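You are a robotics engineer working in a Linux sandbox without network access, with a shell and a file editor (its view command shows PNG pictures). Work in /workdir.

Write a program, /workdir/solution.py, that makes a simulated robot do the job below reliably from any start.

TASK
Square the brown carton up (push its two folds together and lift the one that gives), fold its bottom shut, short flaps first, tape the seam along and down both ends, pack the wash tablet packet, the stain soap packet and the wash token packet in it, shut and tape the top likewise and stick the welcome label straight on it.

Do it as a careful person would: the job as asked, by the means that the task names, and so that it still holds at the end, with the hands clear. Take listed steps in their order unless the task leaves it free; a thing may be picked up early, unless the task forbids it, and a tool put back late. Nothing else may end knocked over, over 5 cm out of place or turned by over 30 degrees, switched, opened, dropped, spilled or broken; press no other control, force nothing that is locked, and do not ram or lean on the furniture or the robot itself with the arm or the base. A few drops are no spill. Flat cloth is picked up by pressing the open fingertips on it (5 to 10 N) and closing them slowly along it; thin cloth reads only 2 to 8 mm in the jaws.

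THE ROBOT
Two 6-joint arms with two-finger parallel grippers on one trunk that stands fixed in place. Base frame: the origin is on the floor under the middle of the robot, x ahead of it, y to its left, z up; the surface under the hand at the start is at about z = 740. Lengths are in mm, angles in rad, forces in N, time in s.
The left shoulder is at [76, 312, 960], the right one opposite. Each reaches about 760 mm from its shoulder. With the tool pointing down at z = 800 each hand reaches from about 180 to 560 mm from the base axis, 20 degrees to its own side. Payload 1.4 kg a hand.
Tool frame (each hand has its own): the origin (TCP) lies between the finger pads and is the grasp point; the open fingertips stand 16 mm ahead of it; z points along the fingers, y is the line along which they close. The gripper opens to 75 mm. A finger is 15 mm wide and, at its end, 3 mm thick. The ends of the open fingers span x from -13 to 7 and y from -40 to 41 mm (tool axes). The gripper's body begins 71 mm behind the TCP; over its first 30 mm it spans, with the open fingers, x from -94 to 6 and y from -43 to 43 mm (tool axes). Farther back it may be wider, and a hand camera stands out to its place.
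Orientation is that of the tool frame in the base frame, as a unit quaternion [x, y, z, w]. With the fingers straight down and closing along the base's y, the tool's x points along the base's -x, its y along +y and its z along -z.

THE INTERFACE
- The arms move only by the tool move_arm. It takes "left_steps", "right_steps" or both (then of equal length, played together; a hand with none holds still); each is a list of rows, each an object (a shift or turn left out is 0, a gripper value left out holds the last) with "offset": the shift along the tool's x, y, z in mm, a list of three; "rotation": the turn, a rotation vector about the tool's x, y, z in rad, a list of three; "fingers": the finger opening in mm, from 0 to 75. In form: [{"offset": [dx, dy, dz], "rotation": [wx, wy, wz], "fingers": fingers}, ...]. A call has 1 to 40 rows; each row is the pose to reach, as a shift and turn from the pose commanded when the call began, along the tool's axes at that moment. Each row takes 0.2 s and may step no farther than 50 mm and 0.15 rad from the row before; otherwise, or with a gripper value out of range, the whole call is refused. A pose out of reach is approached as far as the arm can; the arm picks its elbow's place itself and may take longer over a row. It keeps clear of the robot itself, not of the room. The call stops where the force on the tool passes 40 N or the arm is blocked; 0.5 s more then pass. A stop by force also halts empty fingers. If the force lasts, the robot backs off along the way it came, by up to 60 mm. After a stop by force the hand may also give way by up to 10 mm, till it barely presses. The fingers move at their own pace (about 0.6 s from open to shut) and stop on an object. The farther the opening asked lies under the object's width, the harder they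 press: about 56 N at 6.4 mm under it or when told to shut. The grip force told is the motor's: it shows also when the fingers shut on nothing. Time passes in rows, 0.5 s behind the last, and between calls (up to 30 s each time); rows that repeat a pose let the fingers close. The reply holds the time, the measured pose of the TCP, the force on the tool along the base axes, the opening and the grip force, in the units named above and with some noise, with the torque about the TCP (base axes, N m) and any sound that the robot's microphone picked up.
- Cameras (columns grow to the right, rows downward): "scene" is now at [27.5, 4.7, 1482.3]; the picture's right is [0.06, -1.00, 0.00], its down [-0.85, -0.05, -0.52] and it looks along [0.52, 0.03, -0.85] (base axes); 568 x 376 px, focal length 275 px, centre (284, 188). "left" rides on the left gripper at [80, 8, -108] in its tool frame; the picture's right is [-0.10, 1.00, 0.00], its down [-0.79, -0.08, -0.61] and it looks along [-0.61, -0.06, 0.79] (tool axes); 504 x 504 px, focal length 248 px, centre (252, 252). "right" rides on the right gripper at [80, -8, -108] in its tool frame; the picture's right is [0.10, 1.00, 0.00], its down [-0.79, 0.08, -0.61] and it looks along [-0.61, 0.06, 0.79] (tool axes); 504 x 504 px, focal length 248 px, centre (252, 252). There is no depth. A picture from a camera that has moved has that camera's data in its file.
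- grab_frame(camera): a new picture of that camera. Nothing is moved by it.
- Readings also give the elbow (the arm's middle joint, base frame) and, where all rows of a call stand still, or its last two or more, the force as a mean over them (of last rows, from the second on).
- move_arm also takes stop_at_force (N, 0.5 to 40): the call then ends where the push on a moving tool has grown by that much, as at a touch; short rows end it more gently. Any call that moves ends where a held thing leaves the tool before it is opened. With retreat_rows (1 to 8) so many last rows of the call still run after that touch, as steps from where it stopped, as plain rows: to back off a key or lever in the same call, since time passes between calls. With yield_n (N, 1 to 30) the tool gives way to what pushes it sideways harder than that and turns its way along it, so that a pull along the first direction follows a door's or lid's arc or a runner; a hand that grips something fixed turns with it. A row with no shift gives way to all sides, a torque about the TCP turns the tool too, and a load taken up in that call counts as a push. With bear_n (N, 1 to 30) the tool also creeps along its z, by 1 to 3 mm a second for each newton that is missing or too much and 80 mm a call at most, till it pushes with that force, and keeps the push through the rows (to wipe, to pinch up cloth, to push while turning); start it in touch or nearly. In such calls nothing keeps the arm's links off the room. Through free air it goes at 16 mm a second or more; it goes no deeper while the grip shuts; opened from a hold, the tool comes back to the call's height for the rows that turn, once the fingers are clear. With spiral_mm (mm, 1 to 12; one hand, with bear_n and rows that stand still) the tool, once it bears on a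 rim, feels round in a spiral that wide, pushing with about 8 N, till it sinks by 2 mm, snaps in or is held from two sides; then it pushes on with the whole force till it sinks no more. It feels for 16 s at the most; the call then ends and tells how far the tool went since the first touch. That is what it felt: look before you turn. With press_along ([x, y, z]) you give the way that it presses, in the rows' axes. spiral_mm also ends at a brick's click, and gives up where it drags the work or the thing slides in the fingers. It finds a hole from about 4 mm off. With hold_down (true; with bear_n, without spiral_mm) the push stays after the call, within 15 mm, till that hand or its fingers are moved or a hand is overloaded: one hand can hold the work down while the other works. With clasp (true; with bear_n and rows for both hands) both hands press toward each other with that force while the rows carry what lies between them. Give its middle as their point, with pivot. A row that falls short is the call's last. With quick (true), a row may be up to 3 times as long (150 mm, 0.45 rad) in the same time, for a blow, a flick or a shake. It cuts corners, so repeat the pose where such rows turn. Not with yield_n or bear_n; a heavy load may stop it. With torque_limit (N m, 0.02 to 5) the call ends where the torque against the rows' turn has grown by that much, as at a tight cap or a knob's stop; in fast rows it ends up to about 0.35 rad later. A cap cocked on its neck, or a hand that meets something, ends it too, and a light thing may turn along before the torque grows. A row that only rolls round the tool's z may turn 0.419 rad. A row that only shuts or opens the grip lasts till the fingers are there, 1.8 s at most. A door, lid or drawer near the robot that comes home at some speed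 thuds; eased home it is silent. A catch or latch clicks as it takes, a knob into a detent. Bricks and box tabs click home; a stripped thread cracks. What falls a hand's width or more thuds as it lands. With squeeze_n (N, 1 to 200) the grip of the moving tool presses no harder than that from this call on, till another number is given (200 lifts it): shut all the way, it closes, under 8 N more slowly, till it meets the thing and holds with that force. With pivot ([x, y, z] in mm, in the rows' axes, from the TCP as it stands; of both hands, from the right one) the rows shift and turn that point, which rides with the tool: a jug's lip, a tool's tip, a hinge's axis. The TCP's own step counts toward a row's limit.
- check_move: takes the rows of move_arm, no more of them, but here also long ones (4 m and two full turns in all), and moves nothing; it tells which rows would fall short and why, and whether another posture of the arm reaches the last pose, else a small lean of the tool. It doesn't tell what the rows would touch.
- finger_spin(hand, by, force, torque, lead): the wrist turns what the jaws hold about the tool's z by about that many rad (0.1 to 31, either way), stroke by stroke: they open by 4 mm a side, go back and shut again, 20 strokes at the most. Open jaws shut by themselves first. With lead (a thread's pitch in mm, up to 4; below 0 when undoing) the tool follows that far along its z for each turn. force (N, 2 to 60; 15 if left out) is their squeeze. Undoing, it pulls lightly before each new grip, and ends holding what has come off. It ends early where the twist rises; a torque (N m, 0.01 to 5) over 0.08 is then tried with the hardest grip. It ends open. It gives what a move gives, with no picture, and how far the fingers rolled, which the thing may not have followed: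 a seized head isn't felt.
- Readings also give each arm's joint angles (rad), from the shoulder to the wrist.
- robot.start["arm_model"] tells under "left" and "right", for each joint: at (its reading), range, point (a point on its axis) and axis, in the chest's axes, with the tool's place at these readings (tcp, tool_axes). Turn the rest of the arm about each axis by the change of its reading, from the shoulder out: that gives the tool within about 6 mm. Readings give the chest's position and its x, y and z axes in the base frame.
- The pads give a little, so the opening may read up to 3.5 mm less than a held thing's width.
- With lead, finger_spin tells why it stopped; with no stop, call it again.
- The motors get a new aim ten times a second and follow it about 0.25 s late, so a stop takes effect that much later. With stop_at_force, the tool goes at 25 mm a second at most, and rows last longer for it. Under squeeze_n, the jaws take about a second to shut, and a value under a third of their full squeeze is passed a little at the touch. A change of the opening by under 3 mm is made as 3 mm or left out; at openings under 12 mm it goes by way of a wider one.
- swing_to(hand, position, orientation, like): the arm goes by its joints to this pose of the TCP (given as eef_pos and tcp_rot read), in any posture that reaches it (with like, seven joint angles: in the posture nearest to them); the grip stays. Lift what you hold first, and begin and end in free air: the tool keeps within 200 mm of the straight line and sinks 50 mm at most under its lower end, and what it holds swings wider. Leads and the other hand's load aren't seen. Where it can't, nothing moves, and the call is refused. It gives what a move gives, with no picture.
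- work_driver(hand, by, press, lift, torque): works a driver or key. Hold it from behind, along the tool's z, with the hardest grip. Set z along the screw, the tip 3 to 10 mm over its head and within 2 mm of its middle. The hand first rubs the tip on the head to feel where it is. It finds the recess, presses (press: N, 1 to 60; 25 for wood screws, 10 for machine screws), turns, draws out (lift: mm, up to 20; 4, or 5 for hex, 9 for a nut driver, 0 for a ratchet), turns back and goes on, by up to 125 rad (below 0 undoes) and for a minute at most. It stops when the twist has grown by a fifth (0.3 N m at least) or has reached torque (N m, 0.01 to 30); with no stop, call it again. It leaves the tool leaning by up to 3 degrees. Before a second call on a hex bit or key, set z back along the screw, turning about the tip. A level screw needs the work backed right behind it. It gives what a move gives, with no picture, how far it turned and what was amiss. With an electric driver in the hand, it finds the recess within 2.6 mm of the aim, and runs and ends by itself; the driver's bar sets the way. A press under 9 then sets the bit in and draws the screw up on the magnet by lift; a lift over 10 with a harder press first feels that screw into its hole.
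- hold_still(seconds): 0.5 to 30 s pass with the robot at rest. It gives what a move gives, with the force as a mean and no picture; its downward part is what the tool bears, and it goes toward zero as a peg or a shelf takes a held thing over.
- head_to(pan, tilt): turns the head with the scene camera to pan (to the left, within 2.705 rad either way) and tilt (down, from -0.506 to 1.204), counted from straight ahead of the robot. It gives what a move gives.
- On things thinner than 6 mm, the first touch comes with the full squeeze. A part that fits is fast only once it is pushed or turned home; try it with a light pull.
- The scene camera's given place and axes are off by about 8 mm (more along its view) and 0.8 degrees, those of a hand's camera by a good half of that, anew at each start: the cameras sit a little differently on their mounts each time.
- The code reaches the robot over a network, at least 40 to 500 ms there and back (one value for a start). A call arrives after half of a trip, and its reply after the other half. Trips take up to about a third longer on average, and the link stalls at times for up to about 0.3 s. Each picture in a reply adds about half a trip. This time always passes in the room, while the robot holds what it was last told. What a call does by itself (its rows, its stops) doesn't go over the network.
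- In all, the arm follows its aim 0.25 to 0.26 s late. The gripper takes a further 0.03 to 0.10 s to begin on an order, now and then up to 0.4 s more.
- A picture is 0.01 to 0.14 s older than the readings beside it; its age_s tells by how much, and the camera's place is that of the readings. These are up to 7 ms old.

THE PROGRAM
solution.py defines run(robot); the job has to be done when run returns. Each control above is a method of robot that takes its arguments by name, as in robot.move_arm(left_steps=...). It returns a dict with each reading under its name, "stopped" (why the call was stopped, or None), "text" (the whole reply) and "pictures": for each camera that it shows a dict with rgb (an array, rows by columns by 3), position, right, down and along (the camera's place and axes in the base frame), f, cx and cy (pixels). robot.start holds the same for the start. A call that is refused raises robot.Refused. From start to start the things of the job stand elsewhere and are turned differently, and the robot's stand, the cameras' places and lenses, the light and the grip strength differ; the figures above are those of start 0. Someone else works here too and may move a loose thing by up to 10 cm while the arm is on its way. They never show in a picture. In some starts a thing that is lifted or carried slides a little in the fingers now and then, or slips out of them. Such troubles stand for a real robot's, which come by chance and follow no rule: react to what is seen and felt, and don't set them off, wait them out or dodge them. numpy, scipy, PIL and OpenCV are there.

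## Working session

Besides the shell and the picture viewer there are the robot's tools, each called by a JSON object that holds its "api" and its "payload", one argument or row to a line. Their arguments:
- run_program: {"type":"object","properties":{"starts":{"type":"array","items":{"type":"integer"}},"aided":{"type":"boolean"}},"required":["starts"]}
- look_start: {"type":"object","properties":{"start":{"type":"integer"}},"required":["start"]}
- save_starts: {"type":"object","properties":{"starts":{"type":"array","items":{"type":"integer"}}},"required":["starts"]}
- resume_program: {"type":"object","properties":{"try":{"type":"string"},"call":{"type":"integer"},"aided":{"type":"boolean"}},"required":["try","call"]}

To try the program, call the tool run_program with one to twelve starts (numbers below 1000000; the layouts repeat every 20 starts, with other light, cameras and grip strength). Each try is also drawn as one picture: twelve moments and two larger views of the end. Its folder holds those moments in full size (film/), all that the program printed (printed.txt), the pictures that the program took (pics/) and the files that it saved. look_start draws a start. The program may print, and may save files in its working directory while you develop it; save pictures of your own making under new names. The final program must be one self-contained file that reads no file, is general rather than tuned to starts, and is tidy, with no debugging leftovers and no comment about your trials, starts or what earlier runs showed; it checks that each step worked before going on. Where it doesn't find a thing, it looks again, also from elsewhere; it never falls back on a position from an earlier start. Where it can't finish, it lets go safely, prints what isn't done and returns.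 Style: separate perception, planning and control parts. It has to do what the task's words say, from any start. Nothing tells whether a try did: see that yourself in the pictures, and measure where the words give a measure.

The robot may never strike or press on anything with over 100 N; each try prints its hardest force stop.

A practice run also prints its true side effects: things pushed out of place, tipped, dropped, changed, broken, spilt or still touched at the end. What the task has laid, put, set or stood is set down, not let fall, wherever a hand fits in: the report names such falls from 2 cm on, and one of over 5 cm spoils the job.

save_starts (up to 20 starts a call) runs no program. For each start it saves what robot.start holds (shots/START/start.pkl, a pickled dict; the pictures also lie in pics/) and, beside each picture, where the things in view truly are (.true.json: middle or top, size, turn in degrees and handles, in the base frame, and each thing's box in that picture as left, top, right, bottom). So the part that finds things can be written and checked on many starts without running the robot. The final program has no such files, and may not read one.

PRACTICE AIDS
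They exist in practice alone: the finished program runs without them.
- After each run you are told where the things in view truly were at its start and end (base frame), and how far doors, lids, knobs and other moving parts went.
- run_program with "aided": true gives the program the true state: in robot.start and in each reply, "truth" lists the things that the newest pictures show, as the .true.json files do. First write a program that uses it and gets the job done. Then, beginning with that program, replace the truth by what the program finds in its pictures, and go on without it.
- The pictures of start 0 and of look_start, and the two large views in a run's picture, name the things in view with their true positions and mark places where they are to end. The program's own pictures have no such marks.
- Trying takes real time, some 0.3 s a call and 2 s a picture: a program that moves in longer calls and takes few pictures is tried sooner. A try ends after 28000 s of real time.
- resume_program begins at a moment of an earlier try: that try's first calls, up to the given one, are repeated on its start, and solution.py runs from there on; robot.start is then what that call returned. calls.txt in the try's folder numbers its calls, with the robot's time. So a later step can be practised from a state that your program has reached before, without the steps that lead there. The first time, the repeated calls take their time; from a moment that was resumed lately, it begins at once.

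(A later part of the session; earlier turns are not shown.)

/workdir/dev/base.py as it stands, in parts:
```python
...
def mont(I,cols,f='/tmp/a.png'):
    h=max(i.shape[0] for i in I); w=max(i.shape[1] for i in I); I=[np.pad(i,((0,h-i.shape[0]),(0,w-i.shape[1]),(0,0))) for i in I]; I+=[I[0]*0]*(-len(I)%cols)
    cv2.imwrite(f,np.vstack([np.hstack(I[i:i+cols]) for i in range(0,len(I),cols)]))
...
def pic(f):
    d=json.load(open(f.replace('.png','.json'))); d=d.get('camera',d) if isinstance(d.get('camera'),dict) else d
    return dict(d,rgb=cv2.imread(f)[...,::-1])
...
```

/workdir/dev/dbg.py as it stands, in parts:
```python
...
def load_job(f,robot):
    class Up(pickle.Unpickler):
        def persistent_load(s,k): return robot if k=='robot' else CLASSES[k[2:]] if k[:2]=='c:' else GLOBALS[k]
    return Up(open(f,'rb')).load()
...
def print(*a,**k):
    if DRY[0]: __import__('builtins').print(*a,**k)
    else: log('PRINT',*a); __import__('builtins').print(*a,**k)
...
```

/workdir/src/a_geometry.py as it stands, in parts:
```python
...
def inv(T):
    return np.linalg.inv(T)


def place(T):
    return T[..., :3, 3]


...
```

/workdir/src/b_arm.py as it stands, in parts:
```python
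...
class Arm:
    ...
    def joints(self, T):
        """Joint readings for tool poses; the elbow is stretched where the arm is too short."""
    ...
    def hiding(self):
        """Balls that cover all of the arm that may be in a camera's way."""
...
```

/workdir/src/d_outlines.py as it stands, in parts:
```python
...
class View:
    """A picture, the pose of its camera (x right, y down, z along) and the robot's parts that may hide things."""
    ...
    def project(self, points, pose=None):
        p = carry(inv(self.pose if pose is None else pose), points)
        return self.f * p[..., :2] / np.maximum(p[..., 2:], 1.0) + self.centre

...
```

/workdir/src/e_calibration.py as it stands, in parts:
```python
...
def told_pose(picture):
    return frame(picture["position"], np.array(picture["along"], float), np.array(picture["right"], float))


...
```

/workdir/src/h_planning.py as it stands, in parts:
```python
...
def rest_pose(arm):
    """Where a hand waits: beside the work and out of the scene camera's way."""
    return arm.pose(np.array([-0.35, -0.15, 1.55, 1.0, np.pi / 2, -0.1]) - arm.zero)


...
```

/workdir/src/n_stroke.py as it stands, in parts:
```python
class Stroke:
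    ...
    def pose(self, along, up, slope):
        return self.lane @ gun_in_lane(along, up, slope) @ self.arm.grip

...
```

View /tmp/a.png

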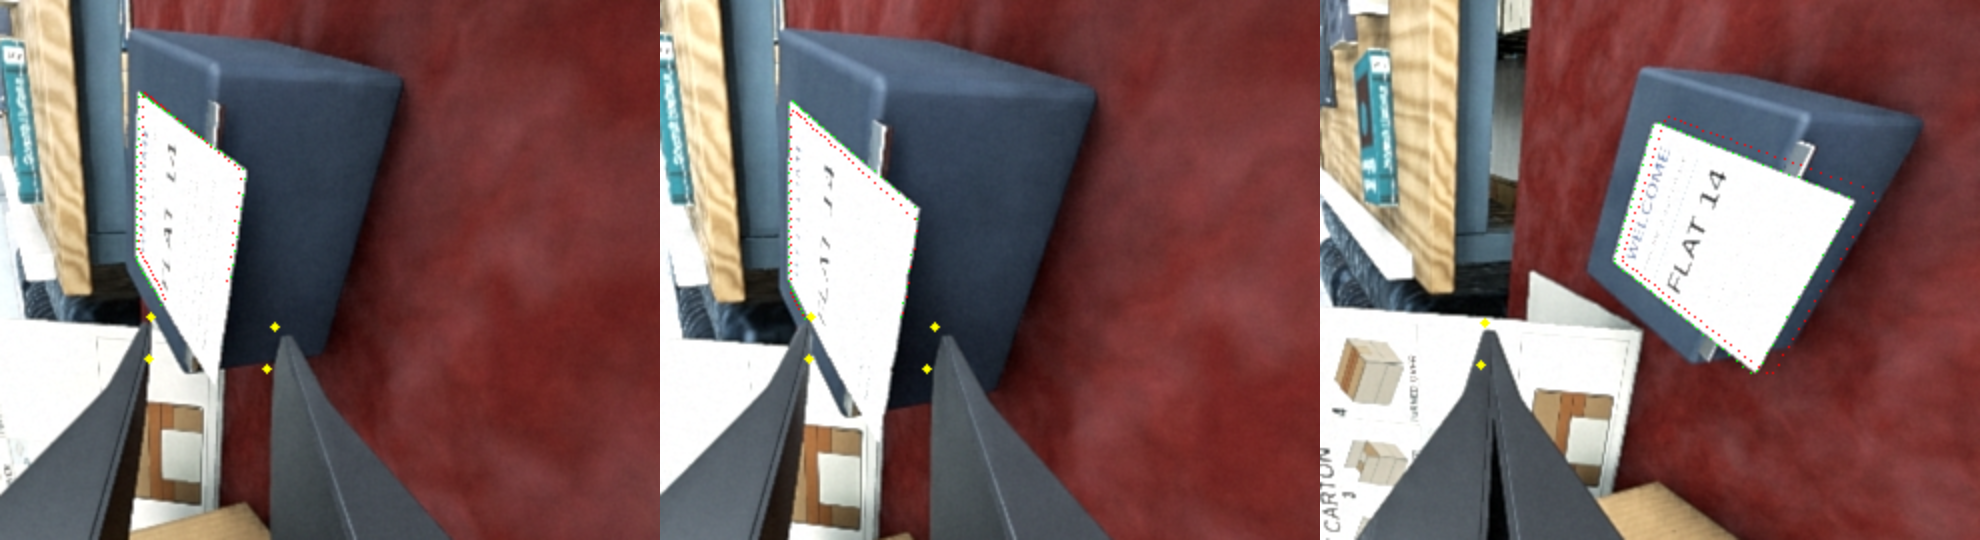

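```bash
cd /workdir/dev; cat > t_fg.py <<'E'
from base import *
def survey_of(run):
    J=load_job(glob.glob(run+'/ck_1-find*')[0],None)[0]; c=J.control
    F=[f for f in sorted(glob.glob(run+'/pics/*.png')) if '000_' not in f][:21]; P=[pic(f) for f in F]
    arms=[copy.copy(c.nominal[a]) for a in c.arms]; rest=[a.joints(rest_pose(a)) for a in arms]
    for a,q in zip(arms,rest): a.q=q; a.width=74.9
    hid=lambda:np.concatenate([a.hiding() for a in arms])
    over=View(P[0],told_pose(P[0]),hid()); HV={a:[] for a in arms}; Q={a:[] for a in arms}
    for f,p in zip(F[1:],P[1:]):
        k=int('right' in f); a=arms[k]; a.q=a.joints(told_pose(p)@inv(a.camera)); arms[1-k].q=rest[1-k]
        HV[a].append(View(p,a.pose()@a.camera,hid())); Q[a].append(a.q)
    return J,arms,over,HV,Q
if __name__=='__main__':
  I=[]
  for run in ('099_start19','099_start18','099_start20'):
    J,arms,over,HV,Q=survey_of('/workdir/runs/'+run)
    for a,ca in zip(arms,J.arms):
        if a.name=='left' and run!='099_start18': continue
        im=np.mean([v.raw for v in HV[a]],0).astype(np.uint8)[...,::-1]; k=3; im=cv2.resize(im,None,fx=k,fy=k,interpolation=cv2.INTER_CUBIC); v=HV[a][0]
        for cam,col in ((a.camera,(0,0,255)),(ca.camera,(0,255,0))):
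            for p in v.project(np.array([(x,y*(37.45+t),z) for x in (7,) for y in (-1,1) for z,t in ((16,0),(16,3),(-5,0),(-5,10),(-20,0),(-20,20))]),cam): cv2.circle(im,tuple(((p+.5)*k-.5).round().astype(int).tolist()),2,col,-1)
        I.append(im[200*k:340*k,110*k:400*k]); print(run,a.name,v.f,place(a.camera))
  mont(I,2)
E
python3 t_fg.py
```

```text
099_start19 right 248.2 [  80.2   -6.6 -107.9]
099_start18 left 248.2 [  76.6    7.6 -104.8]
099_start18 right 248.2 [  78.8   -9.  -107.7]
099_start20 right 248.2 [  80.4   -6.4 -107.5]
```

View /tmp/a.png

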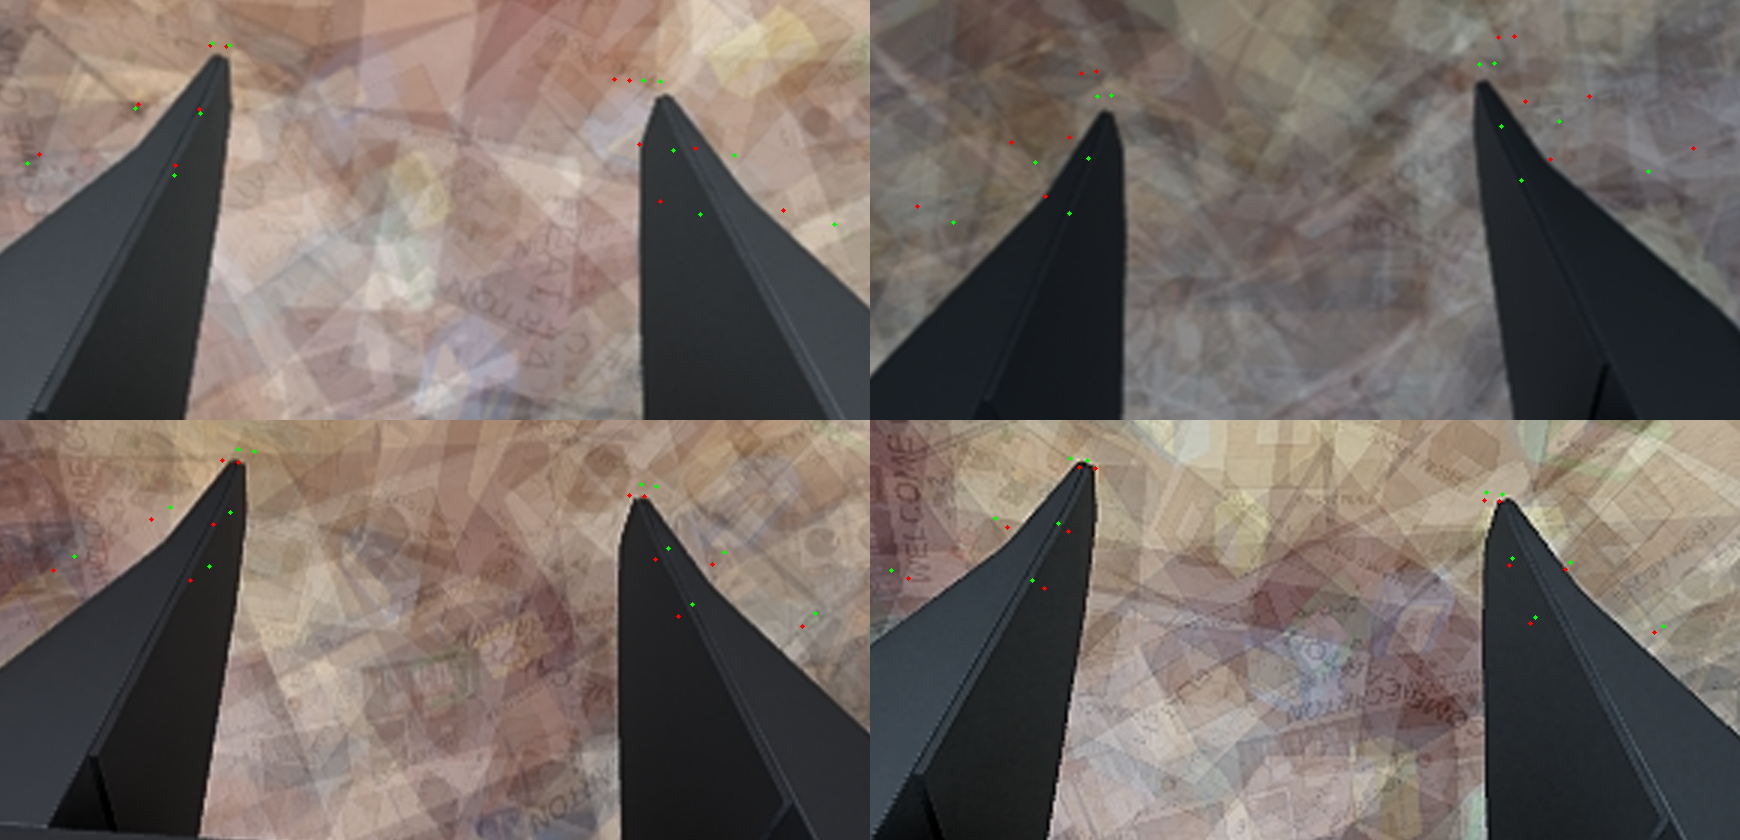

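```bash
cd /workdir; wc -l src/*.py; cat src/i_moves.py
```

```text
   147 src/a_geometry.py
   131 src/b_arm.py
   145 src/c_things.py
   181 src/d_outlines.py
    72 src/e_calibration.py
   210 src/f_finders.py
    67 src/g_checks.py
   254 src/h_planning.py
   305 src/i_moves.py
   132 src/j_stations.py
   181 src/m_control.py
    78 src/n_stroke.py
   116 src/p_eyes.py
   120 src/r_job.py
   349 src/s_carton.py
    61 src/t_packets.py
    90 src/u_tape.py
    83 src/v_label.py
    78 src/w_run.py
  2800 total
# ======================================================================================================================
# Planning: the hands' paths in each step
#
# They are given in a frame of the work whose x points away from the robot and whose z points up.
# ======================================================================================================================

PACKING_DEPTH = 17.0
ACROSS = turn(EZ, np.pi / 2)        # that frame, from the frame of a carton whose seam runs from left to right
GROUND = Block(shift(0, 0, -50), (2000, 2000, 100))


def grid(*axes):
    """All combinations of some lists of numbers, as one column (ways x 1) for each list."""
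    return [column.reshape(-1, 1) for column in np.meshgrid(*[np.asarray(a, float) for a in axes], indexing="ij")]


def reaching(arm, x, y, z, lean=0.0, pitch=0.0, roll=0.0):
    """Tool poses with the fingertips at x, z and y toward the hand's own side.

    The hand leans out to that side and back toward the robot, and rolls about its fingers; angles are in degrees.
    """
    return (shift(x, arm.side * np.asarray(y), z) @ turn(EY, -np.asarray(pitch) * DEG) @ turn(EX, -arm.side * np.asarray(lean) * DEG)
            @ DOWN @ turn(EZ, arm.side * np.asarray(roll) * DEG) @ inv(TIP))


def hovering(paths, first=60.0, last=None):
    """Paths that begin, and may end, some way above."""
    ends = [shift(0, 0, last) @ paths[..., -1:, :, :]] if last else []
    return np.concatenate([shift(0, 0, first) @ paths[..., :1, :, :], paths] + ends, -3)


def packet_grips(packet, tilts, leans=(0,), alongs=(0,), depth=22.0):
    """Ways of holding a packet by its long sides, in its own frame, and their costs."""
    tilt, lean, along, flip = (column[:, 0] for column in grid(tilts, leans, alongs, [0, 180]))
    tips = shift(along, 0, packet.size[2] / 2 - depth) @ turn(EY, -tilt * DEG) @ turn(EX, lean * DEG)
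    return turn(EZ, flip * DEG) @ tips @ DOWN @ inv(TIP), np.abs(tilt - tilts[0]) / 150 + np.abs(lean) / 40


def gun_grip(slant, backward):
    """The tool in the gun's frame. Only a hand that holds the gun backward can lead it through the stroke."""
    return frame([-50, -16, -6], np.array([np.sin(slant * DEG), 0, -np.cos(slant * DEG)]), EX if backward else -EX)


def carrying_move(arm, thing, route):
    """Take a packet or the gun and carry it just above the table along a route."""
    if thing is GUN:
        slants = np.array([15, 0, 30, 45, -15])
        grips, cost = np.array([gun_grip(slant, False) for slant in slants]), np.abs(slants - 10) / 150
    else:
        grips, cost = packet_grips(thing, [0, -15, 15, -30, 30, -45, 45], [0, -10, 10])
    return Move(arm, hovering(route @ grips[:, None], 60, 60), cost, thing.opening, room=10)


def picking_move(arm, packet):
    """Take a packet from straight above, high up, so that the fingers will find room beside the others in the carton."""
    grips, cost = packet_grips(packet, [0], depth=PACKING_DEPTH)
    return Move(arm, hovering(grips[:, None], 70), cost, packet.opening, room=10)


def packing_move(arm, packet):
    """Lower a packet into the carton, whose seam runs from left to right.

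    The hand fits only in the middle, and the short flaps will sweep the ends. So the first packet is pushed to the near
    wall afterwards, the second goes beyond it with the hand leaning, and the small one goes on the second.
    """
    x, under, pitch = {TABLETS: (0, 0, 0), SOAP: (27, 0, 15), TOKENS: (22, SOAP.size[2], 9)}[packet]
    low = FLOOR + under + packet.size[2] - PACKING_DEPTH + packet.width / 2 * np.sin(pitch * DEG)
    early = grid([0, 10, 20])[0] * [1, 0.3, 0, 0]
    z = np.array([LONG_HINGE + FLAP + 32, LONG_HINGE + 10, low + 30, low])
    paths = reaching(arm, x * np.array([0.7, 0.7, 0.9, 1]), 0, z, early, pitch + early / 2, 90)
    return Move(arm, paths, early[:, 0] / 100, packet.width + 9).within(ACROSS)


def stowing_move(arm):
    """Push the first packet, with shut fingers, from the middle of the carton to its near wall."""
    above = TABLETS.size[2] + 14
    x, z, pitch = np.array([[0, above, 0], [48, above, 15], [48, 17, 15], [-14, 17, 4], [0, 22, 4]]).T
    return Move(arm, reaching(arm, x, 0, FLOOR + z, 0, pitch, 90)[None]).within(ACROSS)


def dragging_move(arm, packet, route):
    """Press on a packet that is too far to grip, near its trailing edge so that it does not tip, and draw it along a route."""
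    back = unit(place(route[0]) - place(route[-1]))
    edge = np.min((packet.size[:2] / 2 - 5) / (np.abs(back @ route[0][:3, :2]) + 1e-6))
    hands, tilts = orientations(-EZ, 70 * DEG)
    spots = shift(place(route) + np.array([edge, edge / 2])[:, None, None, None] * back + packet.size[2] / 2 * EZ)
    return Move(arm, hovering(spots @ hands[:, None] @ inv(TIP), 40, 40), tilts / 2 + [[0], [0.8]], room=8)


def flat_sliding_moves(arms, route):
    """Both hands press on the flat carton, far apart, and slide it along a route; one pair of moves for each pair of spots."""
    pairs, middle = [], inv(route[len(route) // 2])
    for spot, back in itertools.product([(150, 0), (140, 85), (140, -85), (0, 100), (70, 100), (-70, 100)], (0, 50, -50)):
        spots = np.array([spot + (0,), np.negative(spot + (0,))]) - back * middle[:3, 0] + [0, 0, 10]
        spots = spots[np.argsort(-spots @ middle[:3, 1])]
        if (np.abs(spots[:, :2]) < [165, 108]).all() and (spots[0] - spots[1]) @ middle[:3, 1] > 150:
            pitch, lean = grid([-5, 10, 25, 40], [0, 15, 30])
            pairs.append([Move(arm, hovering(shift(carry(route, spot)) @ reaching(arm, 0, 0, 0, lean, pitch), 50, 50),
                               (np.abs(pitch - 5) + lean)[:, 0] / 200 + (170 - np.linalg.norm(spots[0] - spots[1]) / 2) / 100)
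                          for arm, spot in zip(arms, spots)])
    return pairs


def squaring_angles(corner):
    """The angles (rad) between the walls through which the carton is taken; it springs back from the last to about square."""
    angles = np.array([15, 30, 45, 60, 75, 90, 103, 115, 126]) * DEG
    return np.r_[corner, angles[angles > corner + 7 * DEG]]


def squaring_moves(arms, corner=2 * DEG):
    """The hands touch the table beside the carton; then the left one bars one fold, and the right one takes the other round."""
    a, half = np.r_[corner, squaring_angles(corner)], (LONG + SHORT * np.cos(corner)) / 2
    pitch, x = grid([0, 10, 20], [0, -20])
    lean, cost = np.interp(np.r_[0, a], [45 * DEG, 105 * DEG], [40, 55]), (pitch / 100 - x / 200)[:, 0]
    apart = np.r_[16, 16, 2 + 0 * a[1:]]
    barring = half + apart, 0 * lean
    rising = LONG - half + apart + np.r_[SHORT, SHORT * np.cos(a) + 3 * np.sin(a)], np.r_[0, (SHORT + 2) * np.sin(a) - 2]
    return [Move(arm, hovering(reaching(arm, x, y, z, lean, pitch)), cost).within(ACROSS) for arm, (y, z) in zip(arms, (barring, rising))]


TIPPING = np.array([0, 0, 10, 20, 30, 45, 60, 75, 90]) * DEG


def tipped(tube, start, goal):
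    """Poses of the lying tube while it tips over its far edge and is brought to a goal."""
    reach, height = LONG_HINGE + FLAP, place(tube.middle())[2]
    rolled = shift(0, reach, 0) @ turn(EX, -TIPPING) @ shift(0, -reach, 0)
    home = np.clip(TIPPING / (45 * DEG) - 1, 0, 1)
    return blend(start, goal @ shift(0, -reach - height, 0), home) @ shift(0, 0, 4 * np.sin(np.pi * home)) @ rolled


def tipping_move(arm, tube, poses):
    """Take the near upper flap of the lying tube between the jaws and carry it through those poses.

    The hand comes down on it at a slope, and keeps that slope until the rising flap lies along its fingers.
    """
    x, tilt, roll, slope = grid([-50, -25, 0, 25, 50], np.arange(-50, 51, 10), [0, 180], [20, 30, 45])
    corner = tube.shape[0]
    flap = poses @ shift(SHORT / 2 * np.cos(corner) + x, 11 - LONG_HINGE - FLAP, 1.5 * BOARD + SHORT * np.sin(corner))
    hands = flap @ turn(EX, np.pi / 2 - np.maximum(slope * DEG - TIPPING, 0)) @ turn(EY, tilt * DEG) @ DOWN @ turn(EZ, roll * DEG)
    paths = hands @ shift(0, 0, np.r_[-55, np.full(len(TIPPING) - 1, -5)])
    paths = np.concatenate([paths, shift(0, 0, 55) @ paths[:, -1:]], 1)
    return Move(arm, paths, (np.abs(x) / 200 + 0.5 * (1 - np.cos(tilt * DEG)) + (slope - 20) / 80)[:, 0], 44)


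def clasp_moves(arms, carton, start, goal, spin):
    """Hold the carton between both hands, by the walls that face left and right, and take it from start to goal.

    On the way it spins about the line between the hands, its near side going up; that line goes through its centre of
    gravity, which lies toward the open flaps. Also returns its balls on the way.
    """
    quarter = turn(EZ, -np.round(yaw_of(start if spin else blend(start, goal, 0.5)) / (np.pi / 2)) * np.pi / 2)
    half = (LONG if abs(quarter[0, 1]) > 0.5 else SHORT) / 2 + BOARD
    axis = carry(inv(quarter), place(carton.middle())) + carry(turn(EY, -spin), 14 * EZ) * (spin != 0)
    u = np.r_[0, np.linspace(0, 1, 3 + int(abs(spin) / 0.4)), 1]
    balls = carry_balls(turn(EY, spin * u) @ shift(-axis) @ inv(quarter), carton.balls())
    lift = -balls[..., 2].min(1)
    lift[1:-1] = np.minimum(lift[1:-1] + 55, lift.max() + 24) if spin else lift[1:-1] + 6
    axes = blend(start, goal, u) @ quarter @ shift(axis[0] * (1 - u), 0, lift)
    order = np.r_[0, 0, np.arange(len(u)), -1, -1]
    apart, above = np.r_[36, 26, 0 * u, 26, 36], np.r_[45, np.zeros(len(u) + 2), 45]
    moves = []
    for arm in arms:
        tilts = [11, 5, 17, 24] if spin else [50, 35, 65]
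        first, tilt, toward = grid(np.arange(-180, 180, 15) if spin else [-30, 0, 30], tilts, [-30, 0, 30, 60, 90] if spin else [0, 15, 30])
        slant = turn(EY, -toward * DEG) @ turn(EX, arm.side * tilt * DEG) @ turn(EY, toward * DEG)
        hands = slant @ turn(EY, first * DEG + spin * u[order]) @ turn(EX, -arm.side * np.pi / 2) @ DOWN @ inv(TIP)
        tips = axes[order] @ shift(0, arm.side * (half + apart), above)
        paths = (moved_to(axes[-1], place(tips)) if spin else tips) @ hands
        moves.append(Move(arm, paths, np.abs(tilt[:, 0] - tilts[0]) / 60, room=10))
    return moves, np.concatenate([carry_balls(T, b) for T, b in zip(axes, balls)])


def truing_moves(arms, route, corners):
    """Each hand holds an upright short flap by its edge; along a route they turn the end walls through some angles."""
    tilt, = grid(np.arange(-40, 41, 10))
    grips = turn(EZ, np.pi / 2 - corners) @ turn(EY, tilt * DEG) @ DOWN
    edges = [route @ ACROSS @ shift(0, arm.side * (LONG + BOARD) / 2, ON_FLAPS + SHORT_HINGE + FLAP - 10) for arm in arms]
    return [Move(arm, hovering(edge @ grips, 55, 55), 0.5 * (1 - np.cos(tilt[:, 0] * DEG)), 40) for arm, edge in zip(arms, edges)]


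def short_flap_moves(arms):
    """One open finger of each hand pushes a short flap in and down; then the jaws can press it against its wall."""
    inset, z = np.array([[-55, 75], [-50, 56], [-22, 54], [0, 46], [13, 26], [18, 0], [18, -28]]).T
    pitch, = grid([0, 6])
    return [Move(arm, reaching(arm, -42 + pitch / 2, LONG / 2 - inset, SHORT_HINGE + z, 0, pitch), pitch[:, 0] / 20, 60).within(ACROSS)
            for arm in arms]


def flap_carrying_move(arm, carton, route):
    """Hold an upright long flap by its edge and take the carton along a route."""
    side, x, tilt, roll = (column[:, 0] for column in grid([-1, 1], [0, -30, 30], np.arange(-50, 51, 10), [0, 180]))
    grips = shift(x, side * (SHORT + BOARD) / 2, LONG_HINGE + FLAP - 10) @ turn(EY, tilt * DEG) @ DOWN @ turn(EZ, roll * DEG)
    paths = hovering(route @ carton.middle() @ grips[:, None], 55, 55)
    return Move(arm, paths, 0.5 * (1 - np.cos(tilt * DEG)) + np.abs(x) / 300, 40)


def long_flap_moves(arm):
    """With the seam pointing away from the robot: one hand bends its long flap deep in, the other backs the far wall."""
    y, z, lean = np.array([[60, 55, 5], [16, 50, 5], [-25, 44, 10], [-44, 25, 15], [-51, 0, 20]]).T
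    half = (SHORT + BOARD) / 2
    pitch, more = grid([5, 15, 25], [0, 8])
    push = Move(arm, reaching(arm, 0, half + y, LONG_HINGE + z, lean + more, pitch, 90), (np.abs(pitch - 15) + more)[:, 0] / 100)
    pitch, lean = grid([0, 10, 20, 30], [50, 40])
    back = reaching(arm.other, 0, half + 3 + np.array([28, 0]), LONG_HINGE - 12, lean, pitch)
    return [push, Move(arm.other, back, (np.abs(pitch - 10) + 50 - lean)[:, 0] / 100)]


# The lane of the tape has its origin on the middle of the seam and its x along the stroke, toward the robot.
LANE = shift(0, 0, LONG_HINGE + 2) @ turn(EZ, np.pi)
END = LONG / 2 + BOARD + ROLLER_RADIUS      # the roller's middle when it lies on an end wall
ROLLING_FORCE, HOLDING_FORCE = 6.0, 20.0    # tape sticks from about 4 N on; the carton must not slide under that
START_DEPTH, CUT_DEPTH = 33.0, 42.0         # how far down the ends the roller goes; the tape reaches a little farther
STROKE = np.array([[-END - 25, 22, 92], [-END, -START_DEPTH, 95], [-END, 0, 90], [-100, 12, 88], [-40, 12, 62], [50, 12, 46], [112, 12, 40],
                   [END + 9, -16, 38], [END, -CUT_DEPTH, 38], [END, -CUT_DEPTH, 54], [END + 30, -38, 54]])    # along, up, slope of the handle


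def wielding_move(arm):
    """Take the gun in the grip for taping."""
    return Move(arm, hovering(gun_grip(0, True)[None, None], 70), 0.0, GUN.opening, room=10)


def gun_in_lane(along, up, slope):
    """The gun with its roller at a place of the lane and its handle rising ahead at a slope (degrees)."""
    upright = frame(np.zeros(3), EY, -EX)
    return shift(along, 0, up) @ turn(EY, -np.asarray(slope) * DEG) @ upright @ shift(-ROLLER)


def on_top(along):
    """The gun's place in the lane when its roller is so far along the top."""
    return along, ROLLER_RADIUS, np.interp(along, *STROKE[3:7, [0, 2]].T)


def taping_moves(arms):
    """The right hand's stroke, and the left hand's holds meanwhile: astride the seam, beside it and behind the gun."""
    top, (left, right), grip = LANE[2, 3], arms, gun_grip(0, True)
    stroke, over_top, down_end = (Move(right, LANE @ gun_in_lane(*np.transpose(places))[None] @ grip, 0.0, 22, carry_balls(inv(grip), GUN.hull()))
                                  for places in (STROKE, [on_top(along) for along in range(-90, 111, 40)], STROKE[-5:]))
    pitch, = grid([18, 12, 25])
    astride = Move(left, reaching(left, -50, 0, top + np.array([75, 0]), 0, pitch), np.abs(pitch[:, 0] - 18) / 100, 60)
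    pitch, lean = grid([0, 15, 30], [40, 50])
    beside = Move(left, reaching(left, 0, 60, top + np.array([40, 0]), lean, pitch), (np.abs(pitch - 15) + lean - 40)[:, 0] / 200,
                  meanwhile=over_top, push=12)
    x, y, pitch, lean, roll = grid([0, 30], [8, 30], [0, 15, 30], [0, 15, 30], [-90, -45, 0, 45, 90])
    behind = Move(left, reaching(left, x, y, top + np.array([40, 0]), lean, pitch, roll), (y / 2 + pitch + lean + np.abs(roll) / 5)[:, 0] / 150,
                  room=18, meanwhile=down_end, push=HOLDING_FORCE)
    return [stroke, astride, beside, behind]


BITE, DROOP = 16.0, 14.0        # how much of the label goes between the fingers, and by how many degrees the rest hangs down
ROLLS = (90, -90)


def label_pinch(y, z, slope, roll):
    """The tool in the label's frame: it points along the label, down at a slope (degrees), with one finger over the other."""
    return shift(0, y, z) @ ACROSS @ turn(EY, (slope - 90) * DEG) @ DOWN @ turn(EZ, roll * DEG) @ inv(TIP)


def peeling_move(arm, roll):
    """Pinch the end of the label that hangs over its feeder, and draw the label off."""
    slope, = grid(np.arange(15, 56, 5))
    pinch = label_pinch(BITE - LABEL.size[1] / 2, -0.3 * BITE * np.tan(slope * DEG), slope, roll)
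    paths = np.concatenate([pinch @ shift(0, 0, -45), pinch, shift(0, [-5, -20], [50, 140]) @ pinch], 1)
    return Move(arm, paths, (slope[:, 0] - 15) / 80, 34, room=8)


# Where the label may go, in the carton's own frame: along the seam, on one half of the top.
LABEL_SPOTS = np.array([turn(EZ, end) @ shift(0, side * 33, LONG_HINGE + 2) @ inv(ACROSS) for end in (0, np.pi) for side in (1, -1)])


def laying_move(arm, roll):
    """Set the label's free end down and swing the hand round that end until all of it lies; then draw the finger from under it."""
    slope, = grid([33, 40, 48])
    free, angle = LABEL.size[1] - BITE, ((slope + DROOP) * np.array([1, 1, 0.75, 0.5, 0.25, 0, 0])) * DEG
    y, z = LABEL.size[1] / 2 - free * np.cos(angle) - [0, 0, 0, 1, 2, 3, 36], free * np.sin(angle) + [30, 2, 2, 3, 4, 5, 18]
    return Move(arm, label_pinch(y, z, slope, roll), (slope[:, 0] - 33) / 60, 12, room=2)


def dabbing_move(arm, spots):
    """Press shut fingers on some spots of the label."""
    hands, tilts = orientations(-EZ, 40 * DEG, rolls=12)
    return Move(arm, hovering(shift(np.array(spots, float)) @ hands[:, None] @ inv(TIP), 45, 45), tilts / 2, room=10)


def pinning_move(arm):
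    """Press the label down from its free end up to the fingers that hold it."""
    return dabbing_move(arm, [(0, 35, 0), (0, 12, 0), (0, -10, 0)])


def letting_go(arm, path):
    """The room that a hand needs at the end of its path with the label."""
    balls = np.concatenate(arm.balls(arm.joints(path[5:])))
    balls[:, 3] += np.where(balls[:, 3] > 0, 25, 5)
    return balls


def crosswise_moves(arms, stance):
    """All that is done while the seam runs from left to right."""
    return short_flap_moves(arms) + [packing_move(arms[0], packet) for packet in PACKETS if stance == "on bottom"]


def closing_moves(arms):
    return taping_moves(arms) + long_flap_moves(arms[0]) + long_flap_moves(arms[1])
```

```bash
cd /workdir; cat src/s_carton.py
```

```text
BENT = 35 * DEG        # a long flap that leans in this far can be pressed flat from above


class CartonWork(Worker):
    """Squaring, turning and folding the carton."""

    def slide_flat(self):
        """Slide the flat carton to where both hands can get at its folds."""
        carton, goal = self.carton, self.stations.flat

        def plan(pose):
            route = slide_route(carton, pose, goal, self.around(carton), self.scene.table)
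            route = route[:max(3, np.searchsorted(np.maximum.accumulate(gap_between(pose, route)[1]), 50 * DEG))]
            moves = max(flat_sliding_moves(self.arms, route), key=lambda pair: self.mark(pair, HERE, carton))
            return self.ways(moves, HERE, carton)

        for _ in range(6):
            pose = self.scene.poses[carton]
            if np.less(gap_between(pose, goal), (45, 0.2)).all() and self.mark(squaring_moves(self.arms), pose, carton) > 0:
                return
            paths = self.approach(carton, plan)
            self.control.follow(part(paths, 1), 10)
            self.control.follow({arm: dragging(arm, path[1:-1], 6) for arm, path in paths.items()}, 10)
            self.control.lift(self.arms)
            self.scene.poses[carton] = ridden(self.scene.poses[carton], paths, 1, -2)
            self.eyes.confirm(carton, self.arms)

    def square_up(self):
        """Open the flat carton into a tube."""
        carton, height = self.carton, 6.5       # the fingertip has to meet the fold's edge, neither under nor over it
        for _ in range(7):
            if carton.flat():
                self.slide_flat()
            if carton.shape[0] >= 58 * DEG:
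                return
            height += self.lift_fold(height)
            self.eyes.locate(carton)
        raise Trouble("the carton does not open")

    def lift_fold(self, height):
        """Push the two folds together, lift the one that gives, and take it far enough over that the tube stays open.

        Returns by how much higher the fingertip should meet a flat carton that has not opened.
        """
        carton, control, (left, right) = self.carton, self.control, self.arms
        corner = carton.shape[0]
        paths = self.approach(carton, lambda pose: self.ways(squaring_moves(self.arms, corner), pose, carton))
        pose, angles, lifting = self.scene.poses[carton], squaring_angles(corner), Contact(right)
        outward, hinge = pose[:3, 0], carry(pose, [(LONG - SHORT * np.cos(corner)) / 2, 0, 0])
        control.follow(part(paths, 1), 10)
        control.follow({arm: arm.pressing(path[1], -3 * EZ) for arm, path in paths.items()}, 6)
        bar = shift(0, 0, left.tip()[2] - TABLE) @ paths[left][3]
        arc = shift(0, 0, right.tip()[2] - TABLE + height - 3) @ paths[right][3:]
        barring = shift(14 * -outward + 3 * EZ) @ bar, shift(3 * EZ) @ bar, *[left.pressing(bar, -3 * EZ)] * 3
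        for held, gap in zip(barring, (14, 10, 6, 2, -5)):
            control.follow({left: held, right: lifting.command(shift(gap * outward) @ arc[0])}, 6)
            lifting.learn(0.8 * (gap > 0))

        def push(k, force, rise=0.0, step=8.0):
            slope = min(angles[k], 90 * DEG) / 2.5
            inward = -np.cos(slope) * outward - np.sin(slope) * EZ
            control.follow({left: left.pressing(bar, 0.7 * force * outward - 4 * EZ),
                            right: lifting.command(shift(0, 0, rise) @ arc[k], force * inward)}, step)
            lifting.learn(0.6 if angles[k] < 40 * DEG else 0.2)

        def span():
            return np.linalg.norm(left.tip() - right.tip())

        def overshot():
            return np.hypot((right.tip() - hinge) @ outward, right.tip()[2] - TABLE) < SHORT - 16

        def start_opening():
            """Lift the fold of the flat carton under a hard push. The folds come nearer to each other only if it opens."""
            for force in (3, 6, 9):
                push(0, force)
            if overshot():
                return -2.5
            shut = span()
            for force, rise in ((12, 4), (13, 12), (14, 22)):
                push(0, force, rise)
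            for force in (14, 20):
                push(1, force)
                push(2, 9)
                if span() < shut - 3:
                    return -1.5 * overshot()
            return 2.0

        higher = start_opening() if carton.flat() else 0.0
        if higher:
            push(0, 6, 4)
            push(0, 0, 4)
            carton.expect(corner=(8, 10))
        else:
            for k in range(3 if carton.flat() else 0, len(angles)):
                push(k, np.interp(angles[k], np.array([30, 45, 60]) * DEG, [9, 5, 4]))
            for k in np.flatnonzero(angles > 70 * DEG)[-2::-1]:
                push(k, 0, step=12)
            carton.expect(corner=(75, 10))
        control.follow({arm: shift(-arm.side * 35 * outward + 25 * EZ) @ arm.pose() for arm in self.arms}, 10)
        self.scene.poses[carton] = pose @ shift(SHORT / 2 * (np.cos(carton.shape[0]) - np.cos(corner)), 0, 0)
        return higher

    def clasp(self, goal, spin):
        """Take the carton between both hands to a place, spinning it about the line between them."""
        carton, control = self.carton, self.control
        paths = self.approach(carton, lambda pose: self.ways(clasp_moves(self.arms, carton, pose, goal, spin)[0], HERE, carton))

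        def squeezing(which):
            return {arm: arm.pressing(path[which], 9 * unit(place(paths[arm.other][which] @ TIP) - place(path[which] @ TIP)) + EZ)
                    for arm, path in paths.items()}

        control.follow(part(paths, 1), 15)
        control.settle(part(paths, 1), 3)
        control.follow(part(paths, 2), 8)
        control.follow(squeezing(2), 4)
        control.follow(squeezing(np.s_[3:-3]), 12, 0.08)
        control.follow(squeezing(-3), 5)
        control.follow(part(paths, np.s_[-3:-1]), 6)
        control.follow(part(paths, -1), 15)
        self.scene.poses[carton] = goal

    def shift_shut(self, goal):
        """Take the shut carton to a place, or as far toward it as the hands can turn it at once."""
        carton, pose = self.carton, self.scene.poses[self.carton]
        stages = blend(pose, nearest_like(goal, pose), np.array([1, 0.7, 0.5, 0.3]))
        marks = [self.mark(clasp_moves(self.arms, carton, pose, stage, 0)[0], HERE, carton) for stage in stages]
        self.clasp(stages[np.argmax(np.minimum(marks, 0.1))], 0)
        self.eyes.confirm(carton, self.arms)

    def stand_up(self):
        """Tip the open tube so that its bottom flaps point up."""
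        carton, scene = self.carton, self.scene
        if carton.stance == "lying":
            self.square_up()
            self.tip_up()
        self.eyes.stand_back(watch_pose)
        shapes = [Carton("lying", 70)] + [Carton("on flaps", corner) for corner in (102, 116)]      # seen from its other end
        seen = likeliest(self.control.view(), shapes, scene.table, scene.outlines([carton]))
        carton.stance = seen.stance
        carton.expect(corner=(seen.shape[0] / DEG, 10), long=(0, 4), short=(0, 4))
        self.eyes.locate(carton)
        if carton.stance == "lying":
            raise Trouble("the carton did not stand up")

    def tip_up(self):
        """Lift the lying tube by its near upper flap, over its far edge, until it stands."""
        carton, control, station = self.carton, self.control, self.stations.crosswise["on flaps"]

        def plan(pose):
            goals = [shift(-share * max(station[0, 3] - 315, 0), 0, 0) @ station for share in (0, 0.5, 1)]
            moves = [tipping_move(arm, carton, tipped(carton, facing_right(pose), goal)) for goal in goals for arm in self.arms]
            marks = [self.mark([move], HERE, carton) - 0.1 * (k // 2) for k, move in enumerate(moves)]
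            plan.goal = goals[np.argmax(marks) // 2]
            return self.ways([moves[np.argmax(marks)]], HERE, carton)

        (arm, path), = self.approach(carton, plan, 44).items()
        level = np.flatnonzero(gap_between(path[0], path)[1] < 0.1)[-1]
        control.settle({arm: path[0]})
        control.follow({arm: path[1]}, 10)
        control.settle({arm: path[1]})
        control.grip([arm], 20)
        control.follow({arm: path[2:level + 1]}, 8)
        control.grip([arm], 0, squeeze_n=200)
        control.follow({arm: path[level:-1]}, 10, 0.06)
        control.grip([arm], 50)
        control.follow({arm: path[-1]})
        self.scene.poses[carton] = plan.goal

    def turn_over(self):
        """Stand the carton on its taped bottom; if it slips in the hands, it may come to rest on an end wall first."""
        carton, station = self.carton, self.stations.flipping
        for _ in range(4):
            self.eyes.tell_stance()
            if carton.stance == "on bottom":
                return
            spin = np.pi if carton.stance == "on flaps" else np.pi / 2
            for least in (0.3, -0.1, -0.5, -1):
                pose = self.scene.poses[carton]
                if self.mark(clasp_moves(self.arms, carton, pose, nearest_like(station, pose), spin)[0], HERE, carton) > least:
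                    break
                self.shift_shut(station)
            self.clasp(nearest_like(station, self.scene.poses[carton]), spin)
        raise Trouble("the carton does not turn over")

    def turn_by_flap(self, goal):
        """Take the carton to a place by one of its upright long flaps."""
        carton, control = self.carton, self.control

        def plan(pose):
            route = slide_route(carton, pose, nearest_like(goal, pose), self.around(carton), self.scene.table)
            moves = [flap_carrying_move(arm, carton, route) for arm in self.arms]
            return self.ways([max(moves, key=lambda move: self.mark([move], HERE, carton))], HERE, carton)

        (arm, path), = self.approach(carton, plan, 50).items()
        control.follow({arm: path[1]}, 12)
        control.settle({arm: path[1]})
        control.grip([arm], 0, squeeze_n=200)
        control.follow({arm: shift(0, 0, 3) @ path[1:-1]}, 12, 0.08)
        control.settle({arm: path[-2]})
        control.grip([arm], 50)
        control.follow({arm: path[-1]})
        self.scene.poses[carton] = path[-2] @ inv(path[1]) @ self.scene.poses[carton]
        self.eyes.locate(carton)

    def bring(self, goal, moves, facing):
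        """See to it that the standing carton is near a station and that some moves can be done on it."""
        carton = self.carton
        for _ in range(4):
            pose = self.scene.poses[carton]
            distance, angle = gap_between(pose, nearest_like(goal, pose))
            if distance < 40 and angle < 0.15 and (self.mark(moves, facing(pose) @ carton.middle(), carton)
                                                   > self.mark(moves, goal @ carton.middle(), carton) - 0.25):
                return
            if carton.shape[[1, 3]].max() < 20 * DEG:
                self.turn_by_flap(goal)
            else:
                self.shift_shut(goal)

    def crosswise(self):
        self.bring(self.stations.crosswise[self.carton.stance], crosswise_moves(self.arms, self.carton.stance), facing_right)

    def true_up(self):
        """Make the standing tube square, so that its short flaps fit between the long walls."""
        carton, control = self.carton, self.control

        def plan(pose):
            route = blend(facing_right(pose), self.stations.crosswise[carton.stance], np.linspace(0, 1, 4))
            return self.ways(truing_moves(self.arms, route, np.linspace(carton.shape[0], past_square, 4)), HERE, carton)

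        for _ in range(4):
            skew = np.pi / 2 - carton.shape[0]
            if abs(skew) < 5.5 * DEG:
                return
            past_square = np.pi / 2 + np.clip(skew, -10 * DEG, 10 * DEG)
            paths = self.approach(carton, plan, 50)
            control.follow(part(paths, 1), 12)
            control.settle(part(paths, 1))
            control.grip(self.arms, 0, squeeze_n=200)
            control.follow(part(paths, np.s_[2:-1]), 10, 0.08)
            control.settle(part(paths, -2), 2.5)
            control.grip(self.arms, 50)
            control.follow(part(paths, -1))
            self.scene.poses[carton] = nearest_like(self.stations.crosswise[carton.stance], self.scene.poses[carton])
            carton.expect(corner=(90, 8))
            self.eyes.locate(carton)

    def lengthwise(self):
        self.bring(self.stations.lengthwise[self.carton.stance], closing_moves(self.arms), facing_ahead)

    def fold_shut(self):
        """Fold the upper flaps in, the short ones first; each of them only if it still stands."""
        carton = self.carton
        if carton.shape[[2, 4]].min() < 45 * DEG:
            self.crosswise()
            if carton.stance == "on flaps":
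                self.true_up()
            self.fold_short_flaps()
        for arm in self.arms:
            self.lengthwise()
            if carton.shape[self.long_flap(arm)] < BENT:
                self.fold_long_flap(arm)

    def long_flap(self, arm):
        """The number in the carton's shape of the long flap on a hand's side."""
        return 1 if arm.side * self.scene.poses[self.carton][0, 0] > 0 else 3

    def fold_short_flaps(self):
        """Fold both short flaps in and pinch them against their walls, so that they spring back no higher than level."""
        carton, control = self.carton, self.control
        paths = self.approach(carton, lambda pose: self.ways(short_flap_moves(self.arms), facing_right(pose) @ carton.middle(), carton), 60)
        left_way = facing_right(self.scene.poses[carton])[:3, 0] * -1

        def deep(inset, up=0.0):
            return {arm: shift(arm.side * (18 - inset) * left_way + up * EZ) @ path[-1] for arm, path in paths.items()}

        control.follow(part(paths, 1), 10)
        control.settle(part(paths, 1), 3)
        control.follow(part(paths, np.s_[2:]), 6)
        control.follow(deep(10, -6), 2, fingers=dict.fromkeys(self.arms, (60, 40)), squeeze_n=15)
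        control.follow(deep(3, -10), 2, fingers=dict.fromkeys(self.arms, (40, 30)))
        for opening in (18, 11, 32):
            control.grip(self.arms, opening)
        control.follow(deep(15), 4, fingers=dict.fromkeys(self.arms, (32, 55)), squeeze_n=200)
        control.follow(deep(15, 70), 8)
        control.follow(deep(15, 125), 15)
        carton.expect(corner=(89, 3), long=(0, 4), short=(90, 12))
        self.eyes.locate(carton)
        if not short_flaps_in(self.eyes.views[0], facing_right(self.scene.poses[carton]) @ carton.middle()):
            carton.expect(short=(0, 20))
            raise Trouble("a short flap has not stayed down")

    def fold_long_flap(self, arm):
        """Bend the long flap on a hand's side deep in; it springs back about half way."""
        carton, control = self.carton, self.control
        paths = self.approach(carton, lambda pose: self.ways(long_flap_moves(arm), facing_ahead(pose) @ carton.middle(), carton))
        push, back, work = paths[arm], paths[arm.other], facing_ahead(self.scene.poses[carton]) @ carton.middle()
        outward, hinge = arm.side * work[:3, 1], carry(work, [0, arm.side * (SHORT + BOARD) / 2, LONG_HINGE])
        control.follow({arm: push[1], arm.other: blend(back[0], back[1], 0.9)}, 10)
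        control.settle({arm: push[1], arm.other: back[1]}, 3)
        force, backing = 2.5, 1.0
        for _ in range(30):     # each hand pushes only square to the card, so that it does not slide on it
            inward, up = (hinge - arm.tip()) @ outward, (arm.tip() - hinge)[2]
            angle = np.arctan2(inward, up) + 12 * DEG
            if angle > 99 * DEG or force > 11:
                break
            way, along = -np.cos(angle) * outward - np.sin(angle) * EZ, np.cos(angle) * EZ - np.sin(angle) * outward
            tip = hinge + np.clip(np.hypot(inward, up), 44, 53) * along
            hand = moved_to(blend(push[1], push[-1], np.clip(angle / (90 * DEG), 0, 1)), tip) @ inv(TIP)
            control.follow({arm: arm.pressing(hand, force * way),
                            arm.other: arm.other.pressing(back[1], (backing + 1.2 * force * np.cos(angle)) * outward - EZ)}, 7)
            force = max(force + 0.13 * (tip - arm.tip()) @ way, 0)
            backing += 0.1 * (place(back[1] @ TIP) - arm.other.tip()) @ outward
        control.follow({arm: shift(0, 0, 4) @ arm.pose(), arm.other: back[0]}, 8)
        control.follow({arm: [shift(y * outward + z * EZ) @ push[-1] for y, z in ((3, 25), (21, 55), (48, 85))]}, 10)
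        flap = self.long_flap(arm)
        carton.shape[flap], carton.doubt[flap] = 48 * DEG, 10 * DEG
        self.eyes.confirm(carton, self.arms)
        if self.gauge_long_flap(arm) < BENT:
            raise Trouble("a long flap has not stayed bent")

    def gauge_long_flap(self, arm):
        """Note how far the latest pictures show the long flap on a hand's side to be folded."""
        carton, flap = self.carton, self.long_flap(arm)
        carton.shape[flap] = long_flap_fold(self.eyes.views, carton, self.scene.poses[carton], flap, self.scene.outlines([carton]))
        return carton.shape[flap]


def nearest_like(goal, pose):
    """Of the carton's two like poses at a goal, the one that is turned least from a pose."""
    return goal if goal[:2, 0] @ pose[:2, 0] > 0 else goal @ turn(EZ, np.pi)


def facing_ahead(pose):
    """Of the carton's two like poses, the one whose x points away from the robot."""
    return pose if pose[0, 0] > 0 else pose @ turn(EZ, np.pi)


def facing_right(pose):
    return pose if pose[1, 0] < 0 else pose @ turn(EZ, np.pi)


def ridden(pose, paths, first, last):
    """Where a thing gets to that lies under the fingertips of both hands while they go along their paths."""
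    def line(k):
        a, b = (place(path[k] @ TIP) for path in paths.values())
        return frame((a + b) / 2, EZ, b - a)
    return line(last) @ inv(line(first)) @ pose
```

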